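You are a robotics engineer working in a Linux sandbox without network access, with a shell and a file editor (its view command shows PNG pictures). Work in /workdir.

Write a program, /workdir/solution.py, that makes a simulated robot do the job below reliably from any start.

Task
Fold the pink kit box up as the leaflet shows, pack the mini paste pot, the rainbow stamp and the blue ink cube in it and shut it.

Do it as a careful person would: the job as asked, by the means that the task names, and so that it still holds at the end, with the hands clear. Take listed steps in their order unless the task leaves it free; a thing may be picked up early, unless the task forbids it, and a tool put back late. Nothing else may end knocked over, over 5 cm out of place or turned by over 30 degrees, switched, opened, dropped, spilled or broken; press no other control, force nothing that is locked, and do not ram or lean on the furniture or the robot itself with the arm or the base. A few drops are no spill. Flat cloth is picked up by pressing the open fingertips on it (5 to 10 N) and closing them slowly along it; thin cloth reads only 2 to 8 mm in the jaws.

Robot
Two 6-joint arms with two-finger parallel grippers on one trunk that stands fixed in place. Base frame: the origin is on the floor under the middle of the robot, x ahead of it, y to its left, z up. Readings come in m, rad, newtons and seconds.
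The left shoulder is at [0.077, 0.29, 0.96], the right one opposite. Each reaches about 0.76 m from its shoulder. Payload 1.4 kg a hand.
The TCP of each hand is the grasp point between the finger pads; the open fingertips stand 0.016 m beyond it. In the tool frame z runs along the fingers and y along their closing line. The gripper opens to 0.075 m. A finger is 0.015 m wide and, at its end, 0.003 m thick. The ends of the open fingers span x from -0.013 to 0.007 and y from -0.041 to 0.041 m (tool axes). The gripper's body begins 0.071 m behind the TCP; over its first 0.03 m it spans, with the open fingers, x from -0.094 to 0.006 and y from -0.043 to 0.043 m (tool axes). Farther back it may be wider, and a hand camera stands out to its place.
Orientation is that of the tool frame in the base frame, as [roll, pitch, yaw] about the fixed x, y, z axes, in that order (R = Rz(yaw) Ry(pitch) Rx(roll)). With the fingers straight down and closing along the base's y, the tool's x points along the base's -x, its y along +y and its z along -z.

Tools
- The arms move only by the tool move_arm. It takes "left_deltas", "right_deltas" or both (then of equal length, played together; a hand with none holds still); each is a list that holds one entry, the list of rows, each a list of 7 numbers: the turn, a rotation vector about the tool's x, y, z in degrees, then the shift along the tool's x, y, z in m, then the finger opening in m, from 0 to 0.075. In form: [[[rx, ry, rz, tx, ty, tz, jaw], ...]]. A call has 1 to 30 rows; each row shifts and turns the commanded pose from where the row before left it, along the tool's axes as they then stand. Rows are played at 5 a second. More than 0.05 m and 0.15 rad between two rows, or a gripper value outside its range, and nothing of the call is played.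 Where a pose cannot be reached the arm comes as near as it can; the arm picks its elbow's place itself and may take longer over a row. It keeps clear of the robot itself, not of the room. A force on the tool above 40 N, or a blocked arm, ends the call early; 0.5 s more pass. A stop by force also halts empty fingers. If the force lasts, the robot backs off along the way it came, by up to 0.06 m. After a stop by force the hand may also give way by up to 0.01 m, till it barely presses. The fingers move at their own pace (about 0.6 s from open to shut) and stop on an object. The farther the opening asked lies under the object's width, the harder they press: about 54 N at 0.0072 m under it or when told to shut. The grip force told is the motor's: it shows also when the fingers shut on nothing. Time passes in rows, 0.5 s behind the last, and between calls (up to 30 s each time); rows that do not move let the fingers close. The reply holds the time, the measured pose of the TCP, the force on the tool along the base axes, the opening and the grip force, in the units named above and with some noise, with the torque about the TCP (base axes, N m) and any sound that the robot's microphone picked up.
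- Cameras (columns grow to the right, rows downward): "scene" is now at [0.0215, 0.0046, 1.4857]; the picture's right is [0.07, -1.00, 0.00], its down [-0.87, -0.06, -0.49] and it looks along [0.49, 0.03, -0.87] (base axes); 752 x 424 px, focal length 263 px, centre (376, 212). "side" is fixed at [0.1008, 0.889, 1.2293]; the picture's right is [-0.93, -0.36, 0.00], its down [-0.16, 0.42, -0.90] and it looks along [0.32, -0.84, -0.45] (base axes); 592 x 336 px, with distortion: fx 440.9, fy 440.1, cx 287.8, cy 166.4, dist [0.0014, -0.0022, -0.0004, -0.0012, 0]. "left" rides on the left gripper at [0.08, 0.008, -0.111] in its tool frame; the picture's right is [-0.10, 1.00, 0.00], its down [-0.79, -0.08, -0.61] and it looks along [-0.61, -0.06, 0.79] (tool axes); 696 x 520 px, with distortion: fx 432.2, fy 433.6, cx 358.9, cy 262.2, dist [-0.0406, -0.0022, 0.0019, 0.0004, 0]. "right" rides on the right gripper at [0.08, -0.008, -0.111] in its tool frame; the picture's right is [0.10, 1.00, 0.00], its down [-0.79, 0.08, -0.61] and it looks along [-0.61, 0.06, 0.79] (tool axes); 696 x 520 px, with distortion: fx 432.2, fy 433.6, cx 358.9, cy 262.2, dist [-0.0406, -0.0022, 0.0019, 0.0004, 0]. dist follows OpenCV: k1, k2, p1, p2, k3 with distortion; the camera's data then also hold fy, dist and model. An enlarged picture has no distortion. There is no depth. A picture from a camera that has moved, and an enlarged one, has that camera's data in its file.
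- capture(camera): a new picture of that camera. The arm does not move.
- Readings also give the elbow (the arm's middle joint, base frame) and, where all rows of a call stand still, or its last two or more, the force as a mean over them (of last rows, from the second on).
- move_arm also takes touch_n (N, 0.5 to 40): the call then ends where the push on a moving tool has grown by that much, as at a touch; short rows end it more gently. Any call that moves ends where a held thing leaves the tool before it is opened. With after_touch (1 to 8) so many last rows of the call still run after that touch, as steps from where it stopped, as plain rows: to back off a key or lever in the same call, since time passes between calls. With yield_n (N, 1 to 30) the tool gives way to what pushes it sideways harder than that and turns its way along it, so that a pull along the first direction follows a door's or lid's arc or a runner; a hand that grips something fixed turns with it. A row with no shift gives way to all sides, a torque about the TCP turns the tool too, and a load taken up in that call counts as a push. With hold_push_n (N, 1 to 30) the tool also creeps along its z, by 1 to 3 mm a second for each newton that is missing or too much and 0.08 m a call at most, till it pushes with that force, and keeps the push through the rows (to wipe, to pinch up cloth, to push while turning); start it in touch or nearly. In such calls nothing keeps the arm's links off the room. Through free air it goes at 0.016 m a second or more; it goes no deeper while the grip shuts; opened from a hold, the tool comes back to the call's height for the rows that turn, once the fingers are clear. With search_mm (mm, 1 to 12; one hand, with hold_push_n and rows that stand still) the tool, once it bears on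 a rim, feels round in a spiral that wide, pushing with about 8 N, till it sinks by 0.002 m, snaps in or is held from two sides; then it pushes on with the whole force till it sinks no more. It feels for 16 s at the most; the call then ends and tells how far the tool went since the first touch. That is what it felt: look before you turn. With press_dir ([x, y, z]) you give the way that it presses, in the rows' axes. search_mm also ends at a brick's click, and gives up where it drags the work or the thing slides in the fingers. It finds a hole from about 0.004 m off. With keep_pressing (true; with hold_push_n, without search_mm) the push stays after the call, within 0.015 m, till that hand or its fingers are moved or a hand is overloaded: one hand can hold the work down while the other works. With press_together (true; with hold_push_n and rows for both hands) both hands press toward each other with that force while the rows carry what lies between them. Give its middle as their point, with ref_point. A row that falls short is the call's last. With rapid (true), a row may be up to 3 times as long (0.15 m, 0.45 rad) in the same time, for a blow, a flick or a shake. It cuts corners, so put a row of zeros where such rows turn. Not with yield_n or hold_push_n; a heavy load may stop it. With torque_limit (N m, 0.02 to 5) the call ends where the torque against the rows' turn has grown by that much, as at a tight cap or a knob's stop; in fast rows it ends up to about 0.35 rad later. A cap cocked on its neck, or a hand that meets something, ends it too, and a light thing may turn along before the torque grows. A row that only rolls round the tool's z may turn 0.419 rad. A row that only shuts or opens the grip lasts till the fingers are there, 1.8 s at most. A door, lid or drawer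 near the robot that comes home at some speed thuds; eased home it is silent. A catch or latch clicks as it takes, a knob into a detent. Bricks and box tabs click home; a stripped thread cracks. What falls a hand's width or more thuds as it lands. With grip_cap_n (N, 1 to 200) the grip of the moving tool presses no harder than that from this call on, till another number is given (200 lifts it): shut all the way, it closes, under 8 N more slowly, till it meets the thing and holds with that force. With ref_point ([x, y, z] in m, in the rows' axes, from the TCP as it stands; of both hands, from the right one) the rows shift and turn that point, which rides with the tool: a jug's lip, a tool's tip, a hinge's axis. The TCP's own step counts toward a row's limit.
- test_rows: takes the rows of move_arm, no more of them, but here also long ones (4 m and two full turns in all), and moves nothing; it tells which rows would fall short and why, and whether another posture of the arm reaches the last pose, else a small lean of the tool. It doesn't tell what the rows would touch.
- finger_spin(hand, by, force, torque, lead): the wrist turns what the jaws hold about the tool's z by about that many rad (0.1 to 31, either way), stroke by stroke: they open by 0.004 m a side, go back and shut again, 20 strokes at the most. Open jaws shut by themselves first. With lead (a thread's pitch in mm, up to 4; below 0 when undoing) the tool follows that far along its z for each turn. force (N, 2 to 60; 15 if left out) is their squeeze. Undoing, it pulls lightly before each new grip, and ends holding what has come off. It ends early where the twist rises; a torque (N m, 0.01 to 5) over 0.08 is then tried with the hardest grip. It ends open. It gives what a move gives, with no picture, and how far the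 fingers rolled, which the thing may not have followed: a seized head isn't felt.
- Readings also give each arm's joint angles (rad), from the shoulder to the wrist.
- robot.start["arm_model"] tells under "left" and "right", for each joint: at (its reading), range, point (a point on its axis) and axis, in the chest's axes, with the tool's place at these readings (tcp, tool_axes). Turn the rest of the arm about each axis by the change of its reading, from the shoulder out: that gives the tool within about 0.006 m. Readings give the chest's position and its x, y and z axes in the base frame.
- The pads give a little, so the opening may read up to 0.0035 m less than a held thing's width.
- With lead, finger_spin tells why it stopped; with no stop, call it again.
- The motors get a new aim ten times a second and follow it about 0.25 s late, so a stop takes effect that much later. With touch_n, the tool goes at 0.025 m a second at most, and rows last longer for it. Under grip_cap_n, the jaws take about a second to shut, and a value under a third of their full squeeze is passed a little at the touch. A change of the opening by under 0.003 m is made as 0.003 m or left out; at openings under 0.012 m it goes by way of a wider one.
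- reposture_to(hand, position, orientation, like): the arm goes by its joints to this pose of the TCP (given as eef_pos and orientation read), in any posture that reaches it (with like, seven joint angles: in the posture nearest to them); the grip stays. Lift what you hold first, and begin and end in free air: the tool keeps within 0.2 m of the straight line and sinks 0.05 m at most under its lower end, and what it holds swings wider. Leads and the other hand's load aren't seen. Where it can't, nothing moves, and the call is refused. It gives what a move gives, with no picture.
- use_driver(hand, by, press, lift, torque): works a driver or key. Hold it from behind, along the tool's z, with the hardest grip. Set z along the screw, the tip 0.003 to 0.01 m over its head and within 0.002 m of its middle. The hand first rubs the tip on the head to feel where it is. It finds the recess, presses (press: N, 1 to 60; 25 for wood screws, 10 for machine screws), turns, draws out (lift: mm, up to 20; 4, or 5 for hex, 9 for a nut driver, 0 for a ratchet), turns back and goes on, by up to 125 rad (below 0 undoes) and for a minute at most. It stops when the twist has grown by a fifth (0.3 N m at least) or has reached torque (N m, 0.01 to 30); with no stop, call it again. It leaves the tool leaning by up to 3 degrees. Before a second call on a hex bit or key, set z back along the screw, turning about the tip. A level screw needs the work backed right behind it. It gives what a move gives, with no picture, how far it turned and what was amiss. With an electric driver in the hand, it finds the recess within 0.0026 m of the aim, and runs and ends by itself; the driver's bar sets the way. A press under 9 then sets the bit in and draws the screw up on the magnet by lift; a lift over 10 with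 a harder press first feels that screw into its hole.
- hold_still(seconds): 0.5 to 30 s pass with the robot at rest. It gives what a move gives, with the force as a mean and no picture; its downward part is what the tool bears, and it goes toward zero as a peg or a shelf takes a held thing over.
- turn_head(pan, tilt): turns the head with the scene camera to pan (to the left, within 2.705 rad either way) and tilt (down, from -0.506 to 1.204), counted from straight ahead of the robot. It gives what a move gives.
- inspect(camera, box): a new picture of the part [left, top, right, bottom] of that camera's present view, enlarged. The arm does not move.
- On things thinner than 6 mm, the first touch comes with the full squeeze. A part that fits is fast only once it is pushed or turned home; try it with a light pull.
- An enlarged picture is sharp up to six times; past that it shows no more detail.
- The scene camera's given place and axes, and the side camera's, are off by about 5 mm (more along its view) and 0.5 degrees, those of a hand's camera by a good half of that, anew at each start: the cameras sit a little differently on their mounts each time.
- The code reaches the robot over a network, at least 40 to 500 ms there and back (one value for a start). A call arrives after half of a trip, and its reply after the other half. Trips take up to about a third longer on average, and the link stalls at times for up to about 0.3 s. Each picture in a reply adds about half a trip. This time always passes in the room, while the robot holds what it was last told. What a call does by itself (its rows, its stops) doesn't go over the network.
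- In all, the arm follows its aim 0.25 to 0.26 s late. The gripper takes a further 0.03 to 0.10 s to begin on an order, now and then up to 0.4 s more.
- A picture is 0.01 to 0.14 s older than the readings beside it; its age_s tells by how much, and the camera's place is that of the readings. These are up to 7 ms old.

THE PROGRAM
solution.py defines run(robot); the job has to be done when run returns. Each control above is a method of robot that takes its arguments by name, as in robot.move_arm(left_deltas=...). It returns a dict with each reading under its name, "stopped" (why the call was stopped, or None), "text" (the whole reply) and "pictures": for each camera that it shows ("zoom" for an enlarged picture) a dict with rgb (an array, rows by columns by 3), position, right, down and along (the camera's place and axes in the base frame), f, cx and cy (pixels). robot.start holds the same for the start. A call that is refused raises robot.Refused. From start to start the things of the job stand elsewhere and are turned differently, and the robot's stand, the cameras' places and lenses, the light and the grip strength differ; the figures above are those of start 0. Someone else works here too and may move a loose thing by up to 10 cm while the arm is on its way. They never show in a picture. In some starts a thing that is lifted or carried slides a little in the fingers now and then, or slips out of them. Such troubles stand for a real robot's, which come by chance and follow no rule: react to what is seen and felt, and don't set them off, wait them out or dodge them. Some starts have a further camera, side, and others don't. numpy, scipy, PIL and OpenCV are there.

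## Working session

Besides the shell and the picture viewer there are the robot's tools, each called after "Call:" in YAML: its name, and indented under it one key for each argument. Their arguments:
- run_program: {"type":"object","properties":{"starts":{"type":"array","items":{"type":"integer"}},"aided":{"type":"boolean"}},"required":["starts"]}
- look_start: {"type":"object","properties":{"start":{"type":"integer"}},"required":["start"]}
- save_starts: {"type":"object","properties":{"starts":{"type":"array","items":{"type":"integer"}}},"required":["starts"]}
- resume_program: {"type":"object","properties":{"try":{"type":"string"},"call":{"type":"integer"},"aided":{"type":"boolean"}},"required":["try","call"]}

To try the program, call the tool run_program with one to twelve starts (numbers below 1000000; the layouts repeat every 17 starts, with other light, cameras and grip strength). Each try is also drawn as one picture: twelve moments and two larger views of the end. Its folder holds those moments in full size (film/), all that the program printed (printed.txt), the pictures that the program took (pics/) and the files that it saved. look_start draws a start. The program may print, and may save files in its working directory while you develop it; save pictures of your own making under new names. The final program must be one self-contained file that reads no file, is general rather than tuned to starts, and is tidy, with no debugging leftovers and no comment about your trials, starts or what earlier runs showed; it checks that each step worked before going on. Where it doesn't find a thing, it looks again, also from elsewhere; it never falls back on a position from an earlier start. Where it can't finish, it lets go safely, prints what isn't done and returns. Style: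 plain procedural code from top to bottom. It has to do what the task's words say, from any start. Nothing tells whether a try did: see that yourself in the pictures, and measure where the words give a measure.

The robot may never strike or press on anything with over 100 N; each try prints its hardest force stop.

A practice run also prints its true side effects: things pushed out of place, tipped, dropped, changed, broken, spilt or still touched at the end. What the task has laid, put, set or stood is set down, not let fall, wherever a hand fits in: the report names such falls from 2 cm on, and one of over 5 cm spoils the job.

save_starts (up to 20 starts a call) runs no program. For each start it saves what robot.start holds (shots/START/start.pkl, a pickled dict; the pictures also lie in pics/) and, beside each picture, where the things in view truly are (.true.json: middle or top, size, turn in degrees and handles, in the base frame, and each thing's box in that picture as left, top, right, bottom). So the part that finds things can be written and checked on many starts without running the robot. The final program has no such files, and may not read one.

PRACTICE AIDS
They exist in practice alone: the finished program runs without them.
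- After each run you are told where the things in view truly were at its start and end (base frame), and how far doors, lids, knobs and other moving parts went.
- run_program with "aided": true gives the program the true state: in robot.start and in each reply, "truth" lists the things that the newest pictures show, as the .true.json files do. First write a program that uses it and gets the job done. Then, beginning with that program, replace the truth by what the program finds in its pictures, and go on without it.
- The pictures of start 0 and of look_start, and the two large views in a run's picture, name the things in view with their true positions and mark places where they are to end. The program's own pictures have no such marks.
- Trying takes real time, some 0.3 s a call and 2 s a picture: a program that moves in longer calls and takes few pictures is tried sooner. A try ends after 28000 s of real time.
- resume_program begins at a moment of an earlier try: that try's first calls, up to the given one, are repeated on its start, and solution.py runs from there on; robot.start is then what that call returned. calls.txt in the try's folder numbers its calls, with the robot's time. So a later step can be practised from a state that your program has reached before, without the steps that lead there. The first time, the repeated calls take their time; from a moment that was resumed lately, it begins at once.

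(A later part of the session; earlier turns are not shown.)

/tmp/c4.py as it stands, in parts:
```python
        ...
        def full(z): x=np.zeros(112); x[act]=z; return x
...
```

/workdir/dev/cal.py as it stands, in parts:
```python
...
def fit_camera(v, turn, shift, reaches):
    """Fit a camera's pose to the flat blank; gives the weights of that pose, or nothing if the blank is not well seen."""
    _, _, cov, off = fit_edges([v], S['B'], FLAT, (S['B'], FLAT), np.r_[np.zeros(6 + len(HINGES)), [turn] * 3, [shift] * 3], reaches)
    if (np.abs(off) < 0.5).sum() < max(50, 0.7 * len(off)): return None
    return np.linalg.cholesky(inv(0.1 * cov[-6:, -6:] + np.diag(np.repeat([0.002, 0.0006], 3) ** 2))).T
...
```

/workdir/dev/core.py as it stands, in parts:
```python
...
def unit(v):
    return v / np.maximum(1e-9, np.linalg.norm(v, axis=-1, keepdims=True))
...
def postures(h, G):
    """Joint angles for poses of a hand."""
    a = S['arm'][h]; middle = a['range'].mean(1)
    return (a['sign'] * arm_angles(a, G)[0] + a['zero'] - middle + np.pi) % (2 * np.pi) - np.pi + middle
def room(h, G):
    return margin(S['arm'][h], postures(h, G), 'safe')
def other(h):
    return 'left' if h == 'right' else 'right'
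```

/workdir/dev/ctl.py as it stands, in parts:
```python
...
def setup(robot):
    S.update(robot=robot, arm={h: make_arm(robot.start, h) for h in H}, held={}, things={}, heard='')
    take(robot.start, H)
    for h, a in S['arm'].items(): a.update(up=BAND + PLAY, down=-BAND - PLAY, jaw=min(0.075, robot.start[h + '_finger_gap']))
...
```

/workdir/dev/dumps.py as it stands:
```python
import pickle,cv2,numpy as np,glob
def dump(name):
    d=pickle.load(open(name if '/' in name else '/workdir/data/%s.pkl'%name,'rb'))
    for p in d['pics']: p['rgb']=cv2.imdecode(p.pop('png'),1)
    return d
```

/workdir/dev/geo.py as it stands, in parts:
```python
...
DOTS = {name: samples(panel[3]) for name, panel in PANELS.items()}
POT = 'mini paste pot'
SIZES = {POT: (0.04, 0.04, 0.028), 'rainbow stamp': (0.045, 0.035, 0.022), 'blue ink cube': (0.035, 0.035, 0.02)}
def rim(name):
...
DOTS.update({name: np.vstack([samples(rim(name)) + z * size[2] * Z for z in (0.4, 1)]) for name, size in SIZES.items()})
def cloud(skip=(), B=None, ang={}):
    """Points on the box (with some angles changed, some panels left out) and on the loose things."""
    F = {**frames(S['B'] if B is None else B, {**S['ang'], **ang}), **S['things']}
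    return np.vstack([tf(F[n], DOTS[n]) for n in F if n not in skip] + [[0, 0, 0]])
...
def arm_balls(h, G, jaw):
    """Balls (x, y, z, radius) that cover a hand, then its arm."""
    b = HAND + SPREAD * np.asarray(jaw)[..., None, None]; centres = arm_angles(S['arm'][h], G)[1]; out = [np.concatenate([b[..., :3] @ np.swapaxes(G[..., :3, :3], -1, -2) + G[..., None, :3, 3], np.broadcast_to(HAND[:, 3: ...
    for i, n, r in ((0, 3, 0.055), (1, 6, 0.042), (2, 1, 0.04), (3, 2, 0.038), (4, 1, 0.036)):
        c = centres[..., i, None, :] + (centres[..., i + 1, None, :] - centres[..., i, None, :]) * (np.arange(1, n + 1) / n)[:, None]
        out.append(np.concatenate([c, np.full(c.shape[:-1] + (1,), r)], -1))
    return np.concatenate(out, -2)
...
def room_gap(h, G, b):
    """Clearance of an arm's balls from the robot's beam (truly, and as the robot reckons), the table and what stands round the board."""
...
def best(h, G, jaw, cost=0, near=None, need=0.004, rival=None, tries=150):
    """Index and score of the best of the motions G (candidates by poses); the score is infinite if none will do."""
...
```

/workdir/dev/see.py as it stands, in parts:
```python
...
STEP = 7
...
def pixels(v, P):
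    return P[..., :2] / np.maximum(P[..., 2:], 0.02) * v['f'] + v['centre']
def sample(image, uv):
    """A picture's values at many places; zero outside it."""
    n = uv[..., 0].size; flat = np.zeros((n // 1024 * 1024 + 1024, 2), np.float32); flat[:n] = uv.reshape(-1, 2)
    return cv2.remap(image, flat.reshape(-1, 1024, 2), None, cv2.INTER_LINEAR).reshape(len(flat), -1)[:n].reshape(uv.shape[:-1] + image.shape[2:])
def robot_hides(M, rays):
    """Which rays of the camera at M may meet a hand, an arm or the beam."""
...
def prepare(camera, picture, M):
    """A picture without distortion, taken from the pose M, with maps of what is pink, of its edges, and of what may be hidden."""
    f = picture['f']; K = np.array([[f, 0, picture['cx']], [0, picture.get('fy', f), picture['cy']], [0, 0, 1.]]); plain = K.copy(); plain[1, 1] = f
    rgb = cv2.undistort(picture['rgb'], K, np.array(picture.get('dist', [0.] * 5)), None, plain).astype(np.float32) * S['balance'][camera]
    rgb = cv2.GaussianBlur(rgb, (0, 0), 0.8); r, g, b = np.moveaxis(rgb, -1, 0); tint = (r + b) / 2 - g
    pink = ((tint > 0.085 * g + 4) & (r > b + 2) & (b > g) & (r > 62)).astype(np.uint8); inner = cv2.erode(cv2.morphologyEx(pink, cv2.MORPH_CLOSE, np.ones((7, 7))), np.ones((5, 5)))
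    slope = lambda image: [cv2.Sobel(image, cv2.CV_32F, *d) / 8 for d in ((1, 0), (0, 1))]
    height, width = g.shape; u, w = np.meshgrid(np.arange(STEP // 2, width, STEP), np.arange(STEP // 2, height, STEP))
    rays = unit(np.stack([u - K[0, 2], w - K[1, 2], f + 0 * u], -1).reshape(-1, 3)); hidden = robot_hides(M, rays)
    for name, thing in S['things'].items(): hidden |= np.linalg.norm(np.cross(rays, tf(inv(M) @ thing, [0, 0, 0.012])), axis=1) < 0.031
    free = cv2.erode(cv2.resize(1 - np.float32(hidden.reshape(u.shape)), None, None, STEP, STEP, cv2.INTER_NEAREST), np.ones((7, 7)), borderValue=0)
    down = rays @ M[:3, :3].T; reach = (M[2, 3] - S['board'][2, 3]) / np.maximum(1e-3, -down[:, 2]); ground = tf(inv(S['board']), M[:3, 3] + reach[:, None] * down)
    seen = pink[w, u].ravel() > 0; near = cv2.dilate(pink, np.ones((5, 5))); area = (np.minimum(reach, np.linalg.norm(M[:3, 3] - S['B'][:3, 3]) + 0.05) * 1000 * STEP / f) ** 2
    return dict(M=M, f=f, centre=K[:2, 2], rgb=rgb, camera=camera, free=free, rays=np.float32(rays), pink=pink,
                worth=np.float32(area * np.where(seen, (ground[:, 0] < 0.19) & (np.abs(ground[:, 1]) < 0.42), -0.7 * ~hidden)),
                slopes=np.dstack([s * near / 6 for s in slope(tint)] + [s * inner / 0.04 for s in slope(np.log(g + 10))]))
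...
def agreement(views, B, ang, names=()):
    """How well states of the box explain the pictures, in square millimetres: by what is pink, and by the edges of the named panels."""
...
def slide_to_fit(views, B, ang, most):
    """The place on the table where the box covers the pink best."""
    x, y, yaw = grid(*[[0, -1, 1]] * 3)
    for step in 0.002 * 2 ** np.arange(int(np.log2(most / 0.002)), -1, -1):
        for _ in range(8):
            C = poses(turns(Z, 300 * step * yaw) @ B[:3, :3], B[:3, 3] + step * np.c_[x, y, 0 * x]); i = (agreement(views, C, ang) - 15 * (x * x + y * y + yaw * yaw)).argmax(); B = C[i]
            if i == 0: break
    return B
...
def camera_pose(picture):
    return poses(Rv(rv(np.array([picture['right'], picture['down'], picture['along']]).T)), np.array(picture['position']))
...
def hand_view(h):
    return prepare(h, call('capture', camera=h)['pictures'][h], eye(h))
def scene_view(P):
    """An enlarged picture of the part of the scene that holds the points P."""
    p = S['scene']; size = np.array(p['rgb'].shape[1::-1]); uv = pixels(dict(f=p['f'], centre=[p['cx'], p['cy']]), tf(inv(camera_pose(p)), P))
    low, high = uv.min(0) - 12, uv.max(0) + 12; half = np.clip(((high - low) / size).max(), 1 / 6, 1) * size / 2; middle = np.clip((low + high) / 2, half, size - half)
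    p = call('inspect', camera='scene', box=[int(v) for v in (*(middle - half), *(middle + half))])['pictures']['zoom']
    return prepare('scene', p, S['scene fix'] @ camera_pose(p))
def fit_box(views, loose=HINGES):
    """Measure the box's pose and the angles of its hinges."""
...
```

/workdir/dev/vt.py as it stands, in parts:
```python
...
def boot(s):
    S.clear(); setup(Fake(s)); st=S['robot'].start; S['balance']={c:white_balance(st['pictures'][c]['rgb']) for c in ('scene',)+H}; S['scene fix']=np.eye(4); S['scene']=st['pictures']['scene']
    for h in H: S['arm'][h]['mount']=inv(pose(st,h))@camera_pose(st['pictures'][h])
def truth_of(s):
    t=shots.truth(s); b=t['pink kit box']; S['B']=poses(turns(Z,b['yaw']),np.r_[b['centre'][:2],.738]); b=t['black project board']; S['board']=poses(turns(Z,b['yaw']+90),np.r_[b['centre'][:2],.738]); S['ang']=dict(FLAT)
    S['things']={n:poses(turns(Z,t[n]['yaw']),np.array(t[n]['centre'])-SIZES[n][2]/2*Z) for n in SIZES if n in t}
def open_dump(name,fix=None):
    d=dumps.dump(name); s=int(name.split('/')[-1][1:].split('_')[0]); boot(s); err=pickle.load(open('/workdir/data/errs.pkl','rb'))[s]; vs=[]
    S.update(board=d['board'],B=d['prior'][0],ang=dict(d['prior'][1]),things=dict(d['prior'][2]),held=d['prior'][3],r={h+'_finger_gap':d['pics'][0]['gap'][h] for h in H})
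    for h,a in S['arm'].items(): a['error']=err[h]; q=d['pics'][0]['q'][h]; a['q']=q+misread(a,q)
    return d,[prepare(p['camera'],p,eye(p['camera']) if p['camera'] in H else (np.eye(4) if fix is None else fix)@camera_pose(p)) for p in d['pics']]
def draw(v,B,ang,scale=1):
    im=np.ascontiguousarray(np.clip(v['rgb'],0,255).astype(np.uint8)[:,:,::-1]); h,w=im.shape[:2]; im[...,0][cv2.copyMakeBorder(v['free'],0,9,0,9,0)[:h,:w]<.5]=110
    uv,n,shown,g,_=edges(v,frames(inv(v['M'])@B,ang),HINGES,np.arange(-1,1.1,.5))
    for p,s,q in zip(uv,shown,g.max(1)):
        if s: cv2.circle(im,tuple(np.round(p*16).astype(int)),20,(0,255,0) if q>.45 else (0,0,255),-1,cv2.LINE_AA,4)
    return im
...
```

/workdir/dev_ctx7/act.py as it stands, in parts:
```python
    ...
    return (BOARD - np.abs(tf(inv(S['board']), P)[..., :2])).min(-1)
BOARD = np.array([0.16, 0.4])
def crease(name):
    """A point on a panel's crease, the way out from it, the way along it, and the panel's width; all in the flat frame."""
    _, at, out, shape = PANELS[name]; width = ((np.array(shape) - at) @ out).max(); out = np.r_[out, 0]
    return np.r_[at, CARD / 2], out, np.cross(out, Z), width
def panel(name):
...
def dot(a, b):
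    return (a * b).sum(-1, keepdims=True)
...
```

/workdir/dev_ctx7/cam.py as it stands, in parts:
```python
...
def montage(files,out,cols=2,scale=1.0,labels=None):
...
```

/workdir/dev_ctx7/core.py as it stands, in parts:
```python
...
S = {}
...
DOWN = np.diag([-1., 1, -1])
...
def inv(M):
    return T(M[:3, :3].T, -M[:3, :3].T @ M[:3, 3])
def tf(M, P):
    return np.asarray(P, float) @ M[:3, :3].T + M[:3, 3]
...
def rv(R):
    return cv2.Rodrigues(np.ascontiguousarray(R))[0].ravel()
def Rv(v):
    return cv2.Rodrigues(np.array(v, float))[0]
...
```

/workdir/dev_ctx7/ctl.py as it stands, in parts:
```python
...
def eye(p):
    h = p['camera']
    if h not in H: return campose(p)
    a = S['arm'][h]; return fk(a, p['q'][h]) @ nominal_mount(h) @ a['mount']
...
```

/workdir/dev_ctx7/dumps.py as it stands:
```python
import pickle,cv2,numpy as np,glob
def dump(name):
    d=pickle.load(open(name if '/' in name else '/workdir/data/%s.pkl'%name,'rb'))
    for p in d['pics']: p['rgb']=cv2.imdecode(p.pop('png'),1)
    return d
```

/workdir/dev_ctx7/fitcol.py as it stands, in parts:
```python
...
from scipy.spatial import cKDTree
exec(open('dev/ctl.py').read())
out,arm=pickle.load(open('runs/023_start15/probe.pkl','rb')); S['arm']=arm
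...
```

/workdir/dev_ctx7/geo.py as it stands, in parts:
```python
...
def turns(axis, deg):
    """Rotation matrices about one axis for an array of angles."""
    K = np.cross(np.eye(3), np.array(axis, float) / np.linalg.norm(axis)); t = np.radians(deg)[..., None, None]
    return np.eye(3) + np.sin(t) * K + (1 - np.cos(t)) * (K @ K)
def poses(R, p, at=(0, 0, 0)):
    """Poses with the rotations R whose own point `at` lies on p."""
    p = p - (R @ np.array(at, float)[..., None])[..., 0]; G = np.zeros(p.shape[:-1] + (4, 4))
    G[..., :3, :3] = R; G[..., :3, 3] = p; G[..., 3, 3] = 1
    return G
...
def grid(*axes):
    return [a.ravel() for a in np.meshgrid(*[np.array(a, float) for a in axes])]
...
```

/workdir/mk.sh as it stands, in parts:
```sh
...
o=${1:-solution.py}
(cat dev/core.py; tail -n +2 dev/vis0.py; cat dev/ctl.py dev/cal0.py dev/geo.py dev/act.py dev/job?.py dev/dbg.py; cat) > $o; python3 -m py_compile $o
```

View /tmp/a.png

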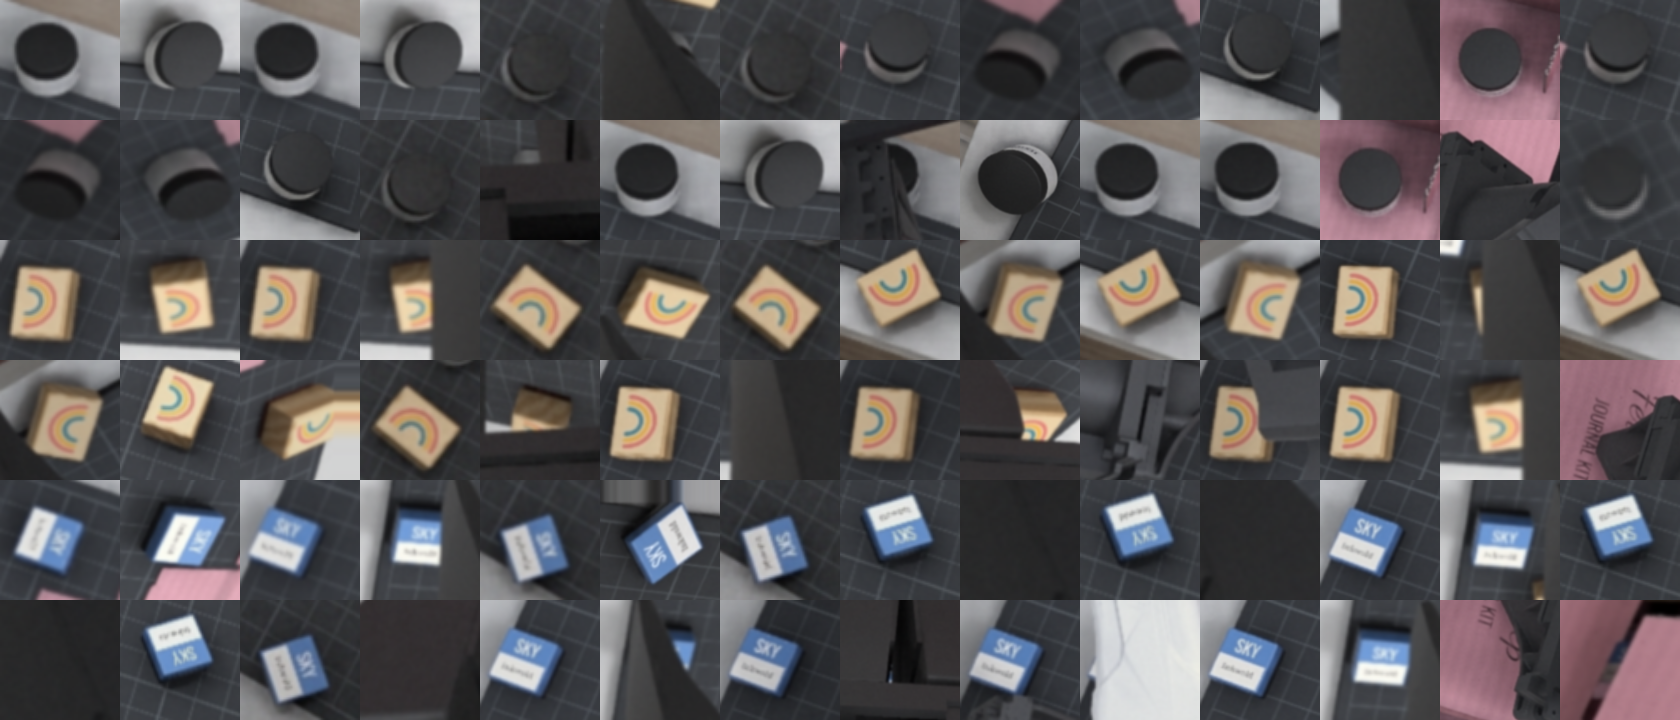

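```bash
cd /workdir; python3 - <<'E'
import re
s=open('dev/geo.py').read()
s=s.replace("""def cloud(skip=()""","""BOARD = np.array([0.16, 0.4])
def on_board(P):
    \"\"\"How far the points lie inside the board's rim.\"\"\"
    return (BOARD - np.abs(tf(inv(S['board']), P)[..., :2])).min(-1)
def cloud(skip=()""")
s=s.replace("POT = 'mini paste pot'\nSIZES = {POT: (0.04, 0.04, 0.028), 'rainbow stamp': (0.045, 0.035, 0.022), 'blue ink cube': (0.035, 0.035, 0.02)}","POT, STAMP, CUBE = 'mini paste pot', 'rainbow stamp', 'blue ink cube'\nSIZES = {POT: (0.04, 0.04, 0.028), STAMP: (0.045, 0.035, 0.022), CUBE: (0.035, 0.035, 0.02)}")
open('dev/geo.py','w').write(s)
s=open('dev/see.py').read()
s=s.replace("""hidden = robot_hides(M, rays)
""","""hidden = robot_hides(M, rays)
    shown = lambda: cv2.erode(cv2.resize(1 - np.float32(hidden.reshape(u.shape)), None, None, STEP, STEP, cv2.INTER_NEAREST), np.ones((7, 7)), borderValue=0); clear = shown()
""")
s=s.replace("""    free = cv2.erode(cv2.resize(1 - np.float32(hidden.reshape(u.shape)), None, None, STEP, STEP, cv2.INTER_NEAREST), np.ones((7, 7)), borderValue=0)
""","")
s=s.replace("camera=camera, free=free, rays=np.float32(rays), pink=pink,","camera=camera, clear=clear, free=shown(), rays=np.float32(rays), pink=pink,\n                bare=g[w, u].ravel()[~seen & ~hidden & (np.abs(ground[:, :2]) < BOARD).all(1)],")
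open('dev/see.py','w').write(s)
E
cat > dev/things.py <<'E'
# ---- seeing the board and the loose things ----------------------------------------------------
def read_map(v, image, P):
    """A map's values at points of the room."""
    return sample(image, pixels(v, tf(inv(v['M']), P)))
def log_colours(v):
    """The picture's logarithm, and where it shows neither the robot nor the box."""
    pink = cv2.dilate(v['pink'], np.ones((3, 3))); clear = cv2.copyMakeBorder(v['clear'], 0, STEP, 0, STEP, 0)[:pink.shape[0], :pink.shape[1]]
    return np.dstack([np.log(v['rgb'] + 8), clear * (1 - pink)])
def find_board(views, wide):
    """Fit the board's outline to where dark meets light; gives the share of the outline that was seen so."""
    u, v = np.arange(-0.15, 0.151, 0.01), np.arange(-0.39, 0.391, 0.01)
    P = np.vstack([np.c_[u, 0 * u + BOARD[1], 0 * u], np.c_[0 * v + BOARD[0], v, 0 * v]]); out = np.repeat([Y, X], [len(u), len(v)], 0); P, out = np.vstack([P, -P]), np.vstack([out, -out])
    maps = [np.ascontiguousarray(log_colours(v)[..., 1::2]) for v in views]
    for step, n in [(0.008, 11)] * wide + [(0.004, 3), (0.002, 2), (0.001, 2), (0.0004, 2)]:
        x, y, yaw = grid(*[np.arange(-n, n + 1) * step] * 3); C = S['board'] @ poses(turns(Z, 180 * yaw), np.c_[x, y, 0 * x]); score = 0; width = max(0.0012, step)
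        for view, image in zip(views, maps):
            foot = P - 0.008 * Z * (dot(tf(inv(S['board']), view['M'][:3, 3]) - P, out) > 0)
            inside, outside = (read_map(view, image, tf(C, foot + s * width * out)) for s in (-1, 1))
            score = score + np.clip(np.exp(outside[..., 0] - inside[..., 0]) - 1, -0.3, 1.5) * (np.minimum(inside[..., 1], outside[..., 1]) > 0.99)
        i = score.sum(1).argmax(); S['board'] = C[i]
    return (score[i] > 0.3).mean()
def resting(u, v, yaw):
    """Poses of a thing at these places of the board: on it, tipped over its rim, or beside it."""
    P = np.c_[u, v, 0 * u]; over = np.abs(P) - np.r_[BOARD, 1]; d = np.maximum(0, over.max(1, keepdims=True))
    tilt = (d > 0) * (d < 0.022) * np.arcsin(0.008 / (d + 0.022)); drop = np.where(d < 0.022, d * np.sin(tilt), 0.008)
    return S['board'] @ poses(Rv(np.cross(Z, np.sign(P) * (over == d)) * tilt) @ turns(Z, yaw), P - drop * Z)
def thing_maps(v):
    """For each pixel: its log colours, whether it counts, and whether it is dark, wooden, blue or white."""
    r, g, b = np.moveaxis(v['rgb'] + 8, -1, 0); level = np.median(v['bare']) + 8 if len(v['bare']) > 30 else 70; grey = np.abs(r - b) < 0.2 * g
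    return log_colours(v), np.float32(np.dstack([grey & (g < 1.7 * level), (r > 1.25 * b) & (g > 1.1 * b) & (g > 1.3 * level), b > 1.4 * r, grey & (g > 1.6 * level)]))
def likeness(name, C, v, logs, kinds):
    """How well the poses C of a thing agree with a picture, from -1 to 1: by the colours of its top, by its edges, and by the pot's pale body."""
    size = np.array(SIZES[name]); t = np.arange(7.5, 360, 15); out = turns(Z, t) @ X; top = size[2] * Z
    edge = 0.02 * out if name == POT else out / np.abs(out).max(1, keepdims=True) * size / 2
    normal = out if name == POT else np.round(out / 1.414 / np.abs(out).max(1, keepdims=True) - 0.2 * np.sign(out))
    face = np.vstack([0.8 * edge, 0.45 * edge[::3]])[:{STAMP: 24}.get(name)]; kind = {POT: 0, STAMP: 1, CUBE: 2 + (face[:, 0] > 0)}[name]
    P = tf(C, top + face); counts = read_map(v, logs, P)[..., 3] > 0.99; score = (counts * (2 * read_map(v, kinds, P)[:, range(len(face)), kind] - 1.3)).mean(1) / 1.4
    a, b = (read_map(v, logs, tf(C, top + edge + s * normal)) for s in (-0.002, 0.002)); counts = np.minimum(a[..., 3], b[..., 3]) > 0.99
    rim = (counts * (np.tanh(np.abs(a - b)[..., :3].max(-1) / (0.25 if name == POT else 0.6)) - 0.35)).mean(1) / 1.3
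    if name != POT: return score + rim
    sight = unit(v['M'][:3, 3] - C[:, None, :3, 3]); facing = np.maximum(0, (sight @ C[:, :3, :3] * out).sum(-1) - 0.1)
    lid, body, under = (read_map(v, logs, tf(C, edge + z * Z)) for z in (0.021, 0.012, 0.004)); counts = np.minimum(lid[..., 3], body[..., 3]) > 0.99
    band = np.tanh((np.minimum(body, under + 0.3) - lid)[..., 1] / 0.6) - 0.4
    return np.minimum(score, 3 * score - 1) / 4 * (score > 0) + np.minimum(0, score) + 0.6 * rim + 0.9 * (counts * facing * band).sum(1) / (facing.sum(1) + 0.3)
def find_thing(name, views, maps):
    """Look for a thing round where it was, or else all over the board; says whether it was seen."""
    was = S['things'].get(name); turned = {POT: [0], STAMP: range(0, 180, 30), CUBE: range(0, 360, 30)}[name]; step = 0.004 if name == POT else 0.007
    u, v, yaw = grid(np.arange(-0.21, 0.21, step), np.arange(-0.45, 0.45, step), turned); C = resting(u, v, yaw)
    def judge(C):
        stays = 0 if was is None else 0.1 * np.exp(-np.linalg.norm(C[:, :3, 3] - was[:3, 3], axis=1) / 0.01)
        return stays + sum(likeness(name, C, view, *m) for view, m in zip(views, maps))
    k = np.arange(len(C)) if was is None else np.flatnonzero(np.linalg.norm(C[:, :3, 3] - was[:3, 3], axis=1) < 0.125)
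    x = np.c_[u, v, yaw][k[judge(C[k]).argmax()]]
    for step in (0.003, 0.002, 0.001, 0.0005):
        near = x + np.c_[tuple(grid(*[np.arange(-2, 3) * step] * 2, np.arange(-3, 4) * 2000 * step * (name != POT)))]; score = judge(resting(*near.T)); x = near[score.argmax()]
    S['dbg'] = score.max(), resting(*x[:, None])[0]
    if score.max() > 0.35: S['things'][name] = resting(*x[:, None])[0]
    return score.max() > 0.35
E
cat >> dev/vt.py <<'E'
def scene_fix(s):
    f=sorted(glob.glob('data/d%d_*.pkl'%s))[0]; d,vs=open_dump('./'+f); v=vs[0]; B=S['B']=d['post'][0]; M=v['M']
    v['M']=B@inv(slide_to_fit([v],B,FLAT,.016))@M; fit_camera(v,.01,.01,(8,4,2,2)); return v['M']@inv(M)
E
cat > /tmp/t3.py <<'E'
exec(open('/workdir/dev/vt.py').read())
for s in eval(sys.argv[1]):
  fix=scene_fix(s)
  for f in sorted(glob.glob('data/d%d_*.pkl'%s))[::int(sys.argv[2])]:
    d,vs=open_dump('./'+f,fix); t0=time.time(); maps=[thing_maps(v) for v in vs]; out=[]
    for n in SIZES:
        if f==sorted(glob.glob('data/d%d_*.pkl'%s))[0]: del S['things'][n]
        find_thing(n,vs,maps); sc,M=S['dbg']; Tr=d['post'][2][n]; c=[0,0,SIZES[n][2]/2]
        out.append('%.2f %3.0fmm %3.0f'%(sc,1e3*np.linalg.norm(tf(M,c)-tf(Tr,c)),0 if n==POT else (np.degrees(rv(inv(Tr)@M)[2])+45)%90-45))
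    print(f[5:-4],''.join(v['camera'][0] for v in vs).ljust(3),' | '.join(out),'%.1fs'%(time.time()-t0))
E
OMP_NUM_THREADS=1 python3 /tmp/t3.py '[1,6,10]' 2;OMP_NUM_THREADS=1 python3 /tmp/t3.py '[5]' 4
```

```text
d1_0043 slr 0.29 185mm   0 | 1.82   2mm   0 | 1.63   2mm  -1 3.6s
d1_0061 s   0.31  38mm   0 | 1.05   1mm   0 | 0.97   2mm  -0 0.2s
d1_0076 s   0.31  38mm   0 | 1.05   1mm  -1 | 0.45   1mm   3 0.2s
d1_0098 s   0.31  38mm   0 | 1.05   1mm  -1 | 0.96   1mm  -0 0.2s
d1_0115 sr  0.30  35mm   0 | 1.06   1mm   1 | 0.16  94mm  23 0.4s
d6_0042 slr 0.52   1mm   0 | 0.92   2mm   0 | 1.11   1mm   3 3.5s
d6_0067 slr 0.55   1mm   0 | 1.49   1mm   1 | 0.89   1mm   2 0.4s
d6_0084 s   0.55   0mm   0 | 0.69   1mm   0 | 0.91   1mm  -1 0.2s
d6_0116 sl  0.67   1mm   0 | 0.19   2mm   2 | 0.95   0mm   1 0.3s
d6_0142 sl  1.30   1mm   0 | 0.73   1mm   0 | 0.94   2mm   0 0.3s
d6_0173 sl  0.64   0mm   0 | 0.74   1mm   0 | 0.88   1mm  -1 0.3s
d6_0200 sr  0.64   0mm   0 | 0.73   1mm   0 | 0.18  98mm -23 0.3s
d6_0225 sl  0.11   1mm   0 | 0.10   0mm -39 | 0.92   1mm   3 0.3s
d6_0250 sr  0.67   0mm   0 | 0.71   8mm   0 | 1.23   0mm   0 0.3s
d6_0278 sl  0.10   0mm   0 | 0.10   0mm -39 | 0.93   1mm   2 0.3s
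d6_0303 sr  0.64   0mm   0 | 0.67   1mm   1 | 0.93   1mm   2 0.3s
d6_0326 sr  0.64   0mm   0 | 0.72   1mm  -1 | 0.93   0mm   1 0.3s
d10_0041 slr 1.61   2mm   0 | 1.57   2mm   1 | 0.89   2mm  -1 3.5s
d10_0068 slr 0.68   1mm   0 | 1.79   2mm  -0 | 1.00   1mm  -2 0.4s
d10_0099 slr 0.72   1mm   0 | 2.22   0mm   0 | 0.98   1mm  -0 0.5s
d10_0109 s   0.72   1mm   0 | 1.06   0mm   0 | 0.96   1mm   1 0.2s
d10_0144 slr 0.72   1mm   0 | 2.22   1mm   0 | 1.59   0mm  -1 0.4s
d10_0151 slr 0.72   1mm   0 | 2.27   0mm   0 | 1.58   0mm  -2 0.5s
d5_0042 slr 1.37   2mm   0 | 1.66   2mm  -1 | 1.49   2mm  -0 3.4s
d5_0081 s   0.90   1mm   0 | 1.02   1mm   0 | 0.85   2mm  -1 0.2s
d5_0136 sl  0.91   1mm   0 | 1.13   1mm  -1 | 0.20  85mm  37 0.3s
d5_0190 sr  0.92   1mm   0 | 0.10   0mm  34 | 0.10   0mm -39 0.3s
d5_0238 sr  0.87   2mm   0 | 1.26   1mm  -2 | 0.88   2mm  -2 0.3s
d5_0287 sl  0.20   5mm   0 | 1.01   1mm   0 | 0.85   2mm  -2 0.3s
d5_0332 sl  0.91   1mm   0 | 1.01   1mm  -1 | 1.06   1mm  -1 0.3s
d5_0401 sr  0.10   3mm   0 | 1.02   1mm   0 | 0.90   2mm  -1 0.3s
d5_0449 slr 0.10   3mm   0 | 1.02   1mm  -1 | 0.90   2mm  -1 0.4s
d5_0478 sl  0.92   1mm   0 | 0.69   1mm   1 | 0.20  92mm  38 0.3s
d5_0505 sl  0.92   1mm   0 | 0.64   1mm  -4 | 0.20  85mm  37 0.3s
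d5_0556 sr  0.39   2mm   0 | 1.60   2mm   0 | 0.90   3mm  -3 0.3s
d5_0586 sr  0.43   2mm   0 | 0.70   2mm  -2 | 0.42   4mm -13 0.3s
d5_0639 sr  0.23  61mm   0 | 0.10  67mm  -7 | 0.11   2mm  15 0.4s
```

```bash
cd /workdir; cat > /tmp/t4.py <<'E'
exec(open('/workdir/dev/vt.py').read())
ims=[]
for s,f in ((1,'d1_0061'),(1,'d1_0043'),(5,'d5_0556')):
    fix=scene_fix(s); d,vs=open_dump('./data/%s.pkl'%f,fix); maps=[thing_maps(v) for v in vs]; find_thing(POT,vs,maps); print(S['dbg'][0])
    for v in vs[:1]+vs[-1:]*(len(vs)>1):
        im=draw(v,S['B'],S['ang'])
        for M,c in ((S['dbg'][1],(0,0,255)),(d['post'][2][POT],(0,255,0))):
            for p in pixels(v,tf(inv(v['M'])@M,np.c_[rim(POT),np.full(16,.028)])): cv2.circle(im,tuple(p.round().astype(int)),1,c,-1)
        ims.append(im)
cam.montage(ims,'/tmp/a.png',3,.8,['']*9)
E
OMP_NUM_THREADS=1 python3 /tmp/t4.py
```

```text
0.3107045583669898
0.6198973635400054
0.39233087626662283
```

View /tmp/a.png

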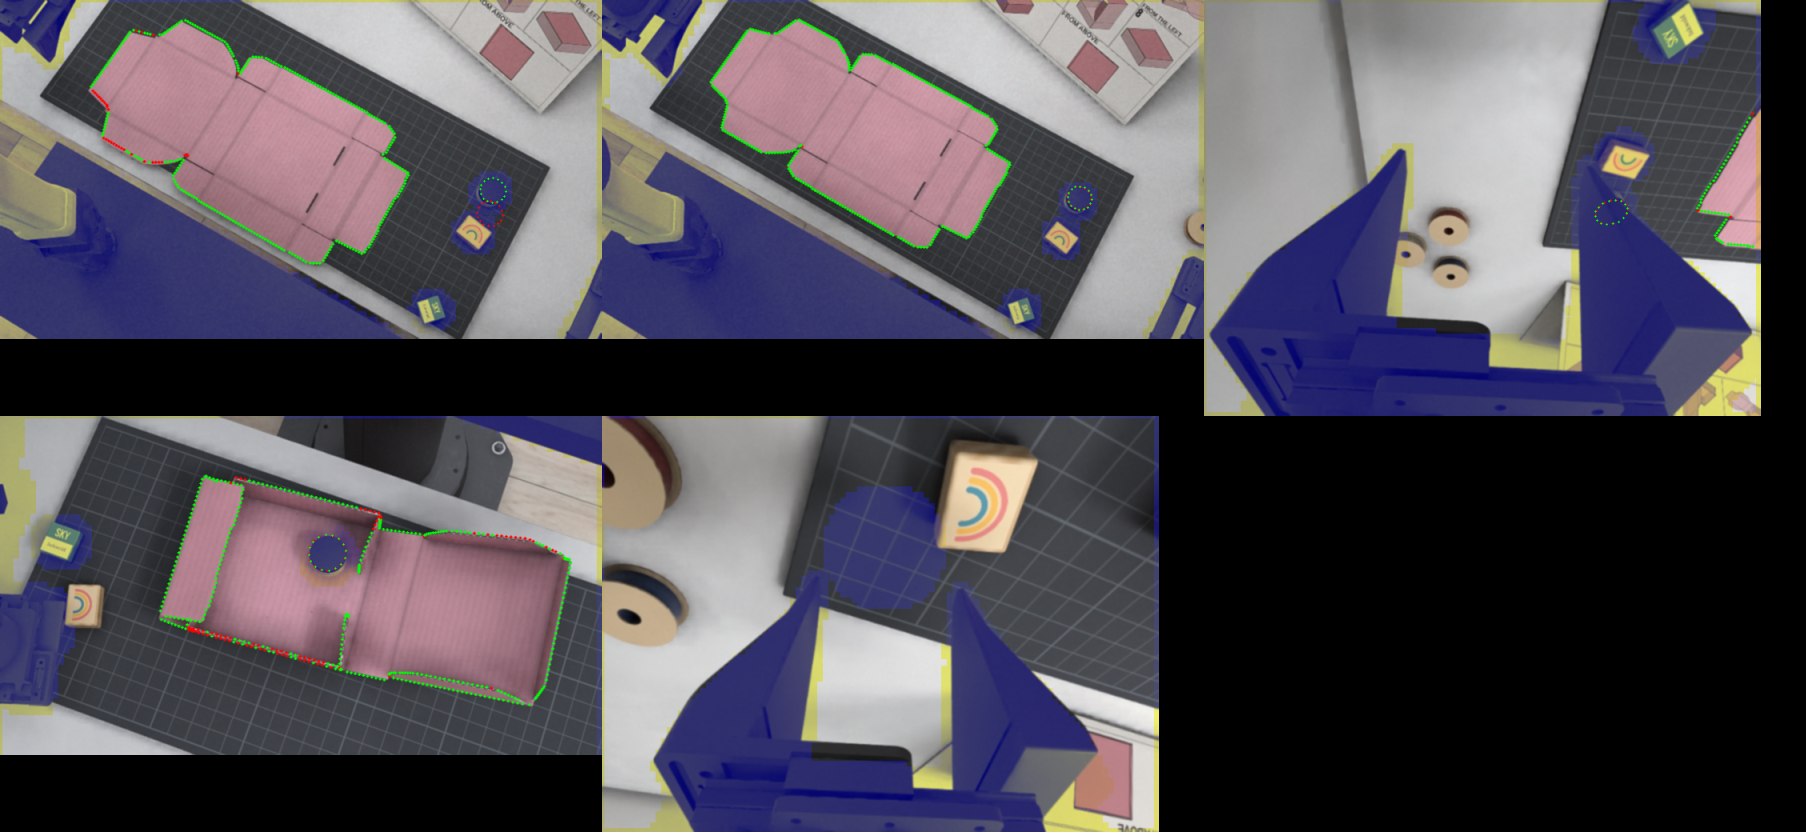

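```bash
cd /workdir; python3 - <<'E'
s=open('dev/things.py').read()
s=s.replace("clear * (1 - pink)])","clear * (1 - 0.3 * pink)])").replace("and where it shows neither the robot nor the box.","and whether it shows the robot (0), the box (0.7) or something else (1).")
s=s.replace("""for s in (-0.002, 0.002)); counts = np.minimum(a[..., 3], b[..., 3]) > 0.99""","""for s in (-0.002, 0.002)); counts = (a[..., 3] > 0.99) & (b[..., 3] > 0.69)""")
i=s.index('def find_thing')
s=s[:i]+'''def find_thing(name, views, maps):
    """Look for a thing round where it was, or all over the board if it is missing; says whether it was seen."""
    was = S['things'].get(name); turned = {POT: [0], STAMP: range(0, 180, 30), CUBE: range(0, 360, 30)}[name]; step = 0.003 if name == POT else 0.007
    x = np.c_[tuple(grid(np.arange(-0.23, 0.23, step), np.arange(-0.45, 0.45, step), turned))]
    if name not in S['missing']: x = x[np.linalg.norm(x[:, :2] - tf(inv(S['board']), was[:3, 3])[:2], axis=1) < 0.125]
    for keep, step in ((20, 0.0015 if name == POT else 0.003), (3, 0.0015), (1, 0.0007), (1, 0)):
        C = resting(*x.T); score = sum(likeness(name, C, view, *m) for view, m in zip(views, maps))
        if was is not None: score += 0.2 * np.exp(-np.sum((C[:, :3, 3] - was[:3, 3]) ** 2, 1) / 0.015 ** 2)
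        x = (x[np.argsort(-score)[:keep], None] + np.c_[tuple(grid(*[[0, -step, step]] * 2, [0] if name == POT else np.arange(-3, 4) * 2000 * step))]).reshape(-1, 3)
    S['dbg'] = score.max(), C[score.argmax()]
    if score.max() > 0.45: S['things'][name] = C[score.argmax()]; S['missing'].discard(name)
    return score.max() > 0.45
def search_box(views, far, turn):
    """The place, within `far` and `turn` degrees of the present one, where the box covers the pink best."""
    yaws = np.arange(-turn, turn + 1, 10); x, y = grid(*[np.arange(-far, far + 0.001, 0.02)] * 2); P = cloud(SIZES, np.eye(4))[:-1:5]
    C = poses(turns(Z, yaws)[:, None] @ S['B'][:3, :3], S['B'][:3, 3] + np.c_[x, y, 0 * x])
    score = sum(read_map(v, log_colours(v)[..., 3] * (2.2 * np.float32(v['pink']) - 0.7), tf(C, P)).sum(-1) for v in views)
    tries = np.array([slide_to_fit(views, C[i, score[i].argmax()], S['ang'], 0.008) for i in np.argsort(-score.max(1))[:5]])
    return tries[agreement(views, tries, S['ang']).argmax()]
def explained(views):
    """The share of the pink in the pictures that the box accounts for."""
    return agreement(views, S['B'], S['ang']) / (1 + sum(np.maximum(0, v['worth']).sum() for v in views))
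def look(*hands):
    """Measure the box and the loose things with the scene camera and these hands' cameras; gives the things that were seen."""
    whole = tf(S['board'], np.c_[tuple(grid([-0.2, 0.2], [-0.42, 0.2], [0]))]) if S['missing'] else np.zeros((0, 3))
    views = [scene_view(np.vstack([cloud()[:-1], whole]))] + [hand_view(h) for h in hands]; fit_box(views)
    maps = [thing_maps(v) for v in views]
    return [name for name in SIZES if find_thing(name, views, maps)]
'''
open('dev/things.py','w').write(s)
s=open('dev/ctl.py').read()
s=s.replace("held={}, things={}, heard='')","held={}, things={}, missing=set(SIZES), loose=set(), heard='')")
open('dev/ctl.py','w').write(s)
s=open('dev/vt.py').read()
s=s.replace("S.update(board=d['board'],","S.update(missing=set(),board=d['board'],")
open('dev/vt.py','w').write(s)
E
sed -i "s/del S\['things'\]\[n\]/del S['things'][n]; S['missing'].add(n)/" /tmp/t3.py
OMP_NUM_THREADS=1 python3 /tmp/t3.py '[1]' 2 &
cat > /tmp/t5.py <<'E'
exec(open('/workdir/dev/vt.py').read())
def test(h,p,az,lean):
    G=poses(turns(Z,az)@turns(Y,-lean)@DOWN,np.array(p)); out=[]
    for s in range(17):
        boot(s); truth_of(s); a=S['arm'][h]; a['q']=postures(h,G); S['r']={k+'_finger_gap':.075 for k in H}; o=S['arm'][other(h)]; o['q']=postures(other(h),poses(DOWN,np.array([.2,-.6 if h=='left' else .7,1.])))
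        B=poses(turns(Z,24),np.array([.385,.05,.738])); P=cloud(SIZES,B)[:-1:4]; Th=np.array([M[:3,3] for M in S['things'].values()]); M=camera_pose(S['scene']); M2=eye(h)
        vis=lambda M,P,half:~robot_hides(M,unit(tf(inv(M),P)))&(np.abs(pixels(dict(f=half[2],centre=0),tf(inv(M),P)))<half[:2]).all(1)
        hs=[376,212,S['scene']['f']]
        out.append([room_gap(h,G,arm_balls(h,G,.075)),vis(M,P,hs).mean(),vis(M,Th,hs).mean(),vis(M2,P,[340,250,432]).mean(),vis(M2,cloud(SIZES)[:-1:4],[340,250,432]).mean(),vis(M2,Th,[340,250,432]).mean()])
    out=np.array(out); print(h,p,az,lean,'room %.2f gap %.3f scene box %.2f/%.2f things %.2f | hand box %.2f blank %.2f things %.2f'%(room(h,G),out[:,0].min(),out[:,1].mean(),out[:,1].min(),*out[:,2:].mean(0)))
for p in ([.25,-.33,1.],[.3,-.28,1.],[.2,-.3,1.03]):
    for az,lean in ((60,20),(60,30),(45,30)): test('right',p,az,lean)
for p in ([.25,.46,1.],[.3,.46,1.03],[.2,.45,1.03]):
    for az,lean in ((-70,15),(-70,25),(-55,25)): test('left',p,az,lean)
E
OMP_NUM_THREADS=1 python3 /tmp/t5.py; wait
```

```text
d1_0043 slr 0.52   0mm   0 | 1.82   2mm   0 | 1.62   2mm  -0 5.2s
d1_0061 s   0.78   0mm   0 | 1.16   2mm   0 | 1.08   1mm  -0 0.2s
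d1_0076 s   0.74   1mm   0 | 1.16   1mm  -1 | 0.56   1mm   5 0.2s
d1_0098 s   0.75   0mm   0 | 1.16   1mm   0 | 1.07   1mm  -0 0.2s
d1_0115 sr  0.78   0mm   0 | 1.17   1mm   0 | 0.20   0mm -40 0.4s
right [0.25, -0.33, 1.0] 60 20 room 0.16 gap -0.037 scene box 1.00/0.99 things 1.00 | hand box 0.69 blank 0.68 things 0.80
right [0.25, -0.33, 1.0] 60 30 room 0.15 gap -0.048 scene box 1.00/0.99 things 1.00 | hand box 0.88 blank 0.80 things 0.88
right [0.25, -0.33, 1.0] 45 30 room 0.27 gap -0.027 scene box 1.00/0.99 things 1.00 | hand box 0.95 blank 0.81 things 0.88
right [0.3, -0.28, 1.0] 60 20 room 0.29 gap 0.015 scene box 1.00/0.99 things 1.00 | hand box 0.79 blank 0.71 things 0.78
right [0.3, -0.28, 1.0] 60 30 room 0.35 gap 0.004 scene box 1.00/0.99 things 1.00 | hand box 0.93 blank 0.84 things 0.75
right [0.3, -0.28, 1.0] 45 30 room 0.47 gap 0.025 scene box 1.00/0.99 things 1.00 | hand box 0.96 blank 0.83 things 0.78
right [0.2, -0.3, 1.03] 60 20 room -0.00 gap -0.009 scene box 1.00/0.99 things 1.00 | hand box 0.77 blank 0.76 things 0.80
right [0.2, -0.3, 1.03] 60 30 room -0.03 gap -0.020 scene box 1.00/0.99 things 1.00 | hand box 0.93 blank 0.85 things 0.73
right [0.2, -0.3, 1.03] 45 30 room 0.08 gap 0.001 scene box 1.00/0.99 things 1.00 | hand box 0.94 blank 0.81 things 0.84
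left [0.25, 0.46, 1.0] -70 15 room 0.02 gap 0.052 scene box 1.00/0.99 things 1.00 | hand box 0.98 blank 0.84 things 0.78
left [0.25, 0.46, 1.0] -70 25 room -0.07 gap 0.046 scene box 1.00/0.99 things 1.00 | hand box 1.00 blank 0.83 things 0.82
left [0.25, 0.46, 1.0] -55 25 room 0.03 gap 0.048 scene box 1.00/0.99 things 1.00 | hand box 0.86 blank 0.81 things 0.73
left [0.3, 0.46, 1.03] -70 15 room -0.07 gap 0.031 scene box 1.00/0.99 things 1.00 | hand box 0.95 blank 0.85 things 0.80
left [0.3, 0.46, 1.03] -70 25 room -0.16 gap 0.030 scene box 1.00/0.99 things 1.00 | hand box 0.96 blank 0.82 things 0.78
left [0.3, 0.46, 1.03] -55 25 room -0.03 gap 0.028 scene box 1.00/0.99 things 1.00 | hand box 0.84 blank 0.78 things 0.75
left [0.2, 0.45, 1.03] -70 15 room -0.14 gap 0.104 scene box 1.00/0.99 things 1.00 | hand box 0.91 blank 0.80 things 0.75
left [0.2, 0.45, 1.03] -70 25 room -0.24 gap 0.096 scene box 1.00/0.99 things 1.00 | hand box 0.93 blank 0.79 things 0.86
left [0.2, 0.45, 1.03] -55 25 room -0.16 gap 0.100 scene box 1.00/0.99 things 1.00 | hand box 0.94 blank 0.84 things 0.82
```

```bash
cd /workdir; python3 - <<'E'
s=open('/tmp/t5.py').read()
s=s[:s.index('for p in ([.25,-.33')]+'''
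for p,az,lean in (([.31,-.27,.98],45,28),([.31,-.25,.96],45,25)): test('right',p,az,lean)
for p,az,lean in (([.27,.43,.95],-65,15),([.27,.43,.95],-65,22),([.27,.42,.97],-70,15),([.29,.42,.95],-75,15),([.25,.44,.95],-65,20)): test('left',p,az,lean)
'''
open('/tmp/t5.py','w').write(s)
E
OMP_NUM_THREADS=1 python3 /tmp/t5.py; grep -h "TROUBLE\|: " data/log_*.txt | head -20; grep -l "robot's body" runs/052*/*.txt; grep -h "body" runs/052*/calls.txt | head -3 | cut -c1-400
```

```text
right [0.31, -0.27, 0.98] 45 28 room 0.55 gap 0.036 scene box 1.00/0.99 things 1.00 | hand box 0.91 blank 0.78 things 0.80
right [0.31, -0.25, 0.96] 45 25 room 0.62 gap 0.053 scene box 1.00/0.99 things 0.98 | hand box 0.89 blank 0.72 things 0.80
left [0.27, 0.43, 0.95] -65 15 room 0.28 gap 0.042 scene box 1.00/0.96 things 1.00 | hand box 0.90 blank 0.81 things 0.75
left [0.27, 0.43, 0.95] -65 22 room 0.24 gap 0.038 scene box 1.00/0.98 things 1.00 | hand box 0.92 blank 0.82 things 0.75
left [0.27, 0.42, 0.97] -70 15 room 0.19 gap 0.057 scene box 0.99/0.94 things 1.00 | hand box 0.97 blank 0.80 things 0.75
left [0.29, 0.42, 0.95] -75 15 room 0.26 gap 0.034 scene box 0.99/0.93 things 1.00 | hand box 0.94 blank 0.79 things 0.71
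left [0.25, 0.44, 0.95] -65 20 room 0.21 gap 0.046 scene box 1.00/0.99 things 1.00 | hand box 0.96 blank 0.83 things 0.76
None left hand out of reach, approached as far as the arm can: row 10 (row 10: the arm would meet the robot's body; short by 0.015 m and 0.052 rad)
None left hand out of reach, approached as far as the arm can: row 1 (row 1: the arm would meet the robot's body; short by 0.017 m and 0.105 rad)
None left hand out of reach, approached as far as the arm can: row 1 (row 1: the arm would meet the robot's body; short by 0.005 m and 0.122 rad)
None left hand out of reach, approached as far as the arm can: row 1 (row 1: the arm would meet the robot's body; short by 0.004 m and 0.07 rad)
None left hand out of reach, approached as far as the arm can: row 1 (row 1: the arm would meet the robot's body; short by 0.004 m and 0.087 rad)
pack the rainbow stamp: the rainbow stamp lies 52 mm from where it was expected
shut the lid: the right hand finds no way to tuck the flap in
shut the lid: the front wall lies 35 mm from where it was expected
TROUBLE shut the lid ['do_job', 'ensure']
```

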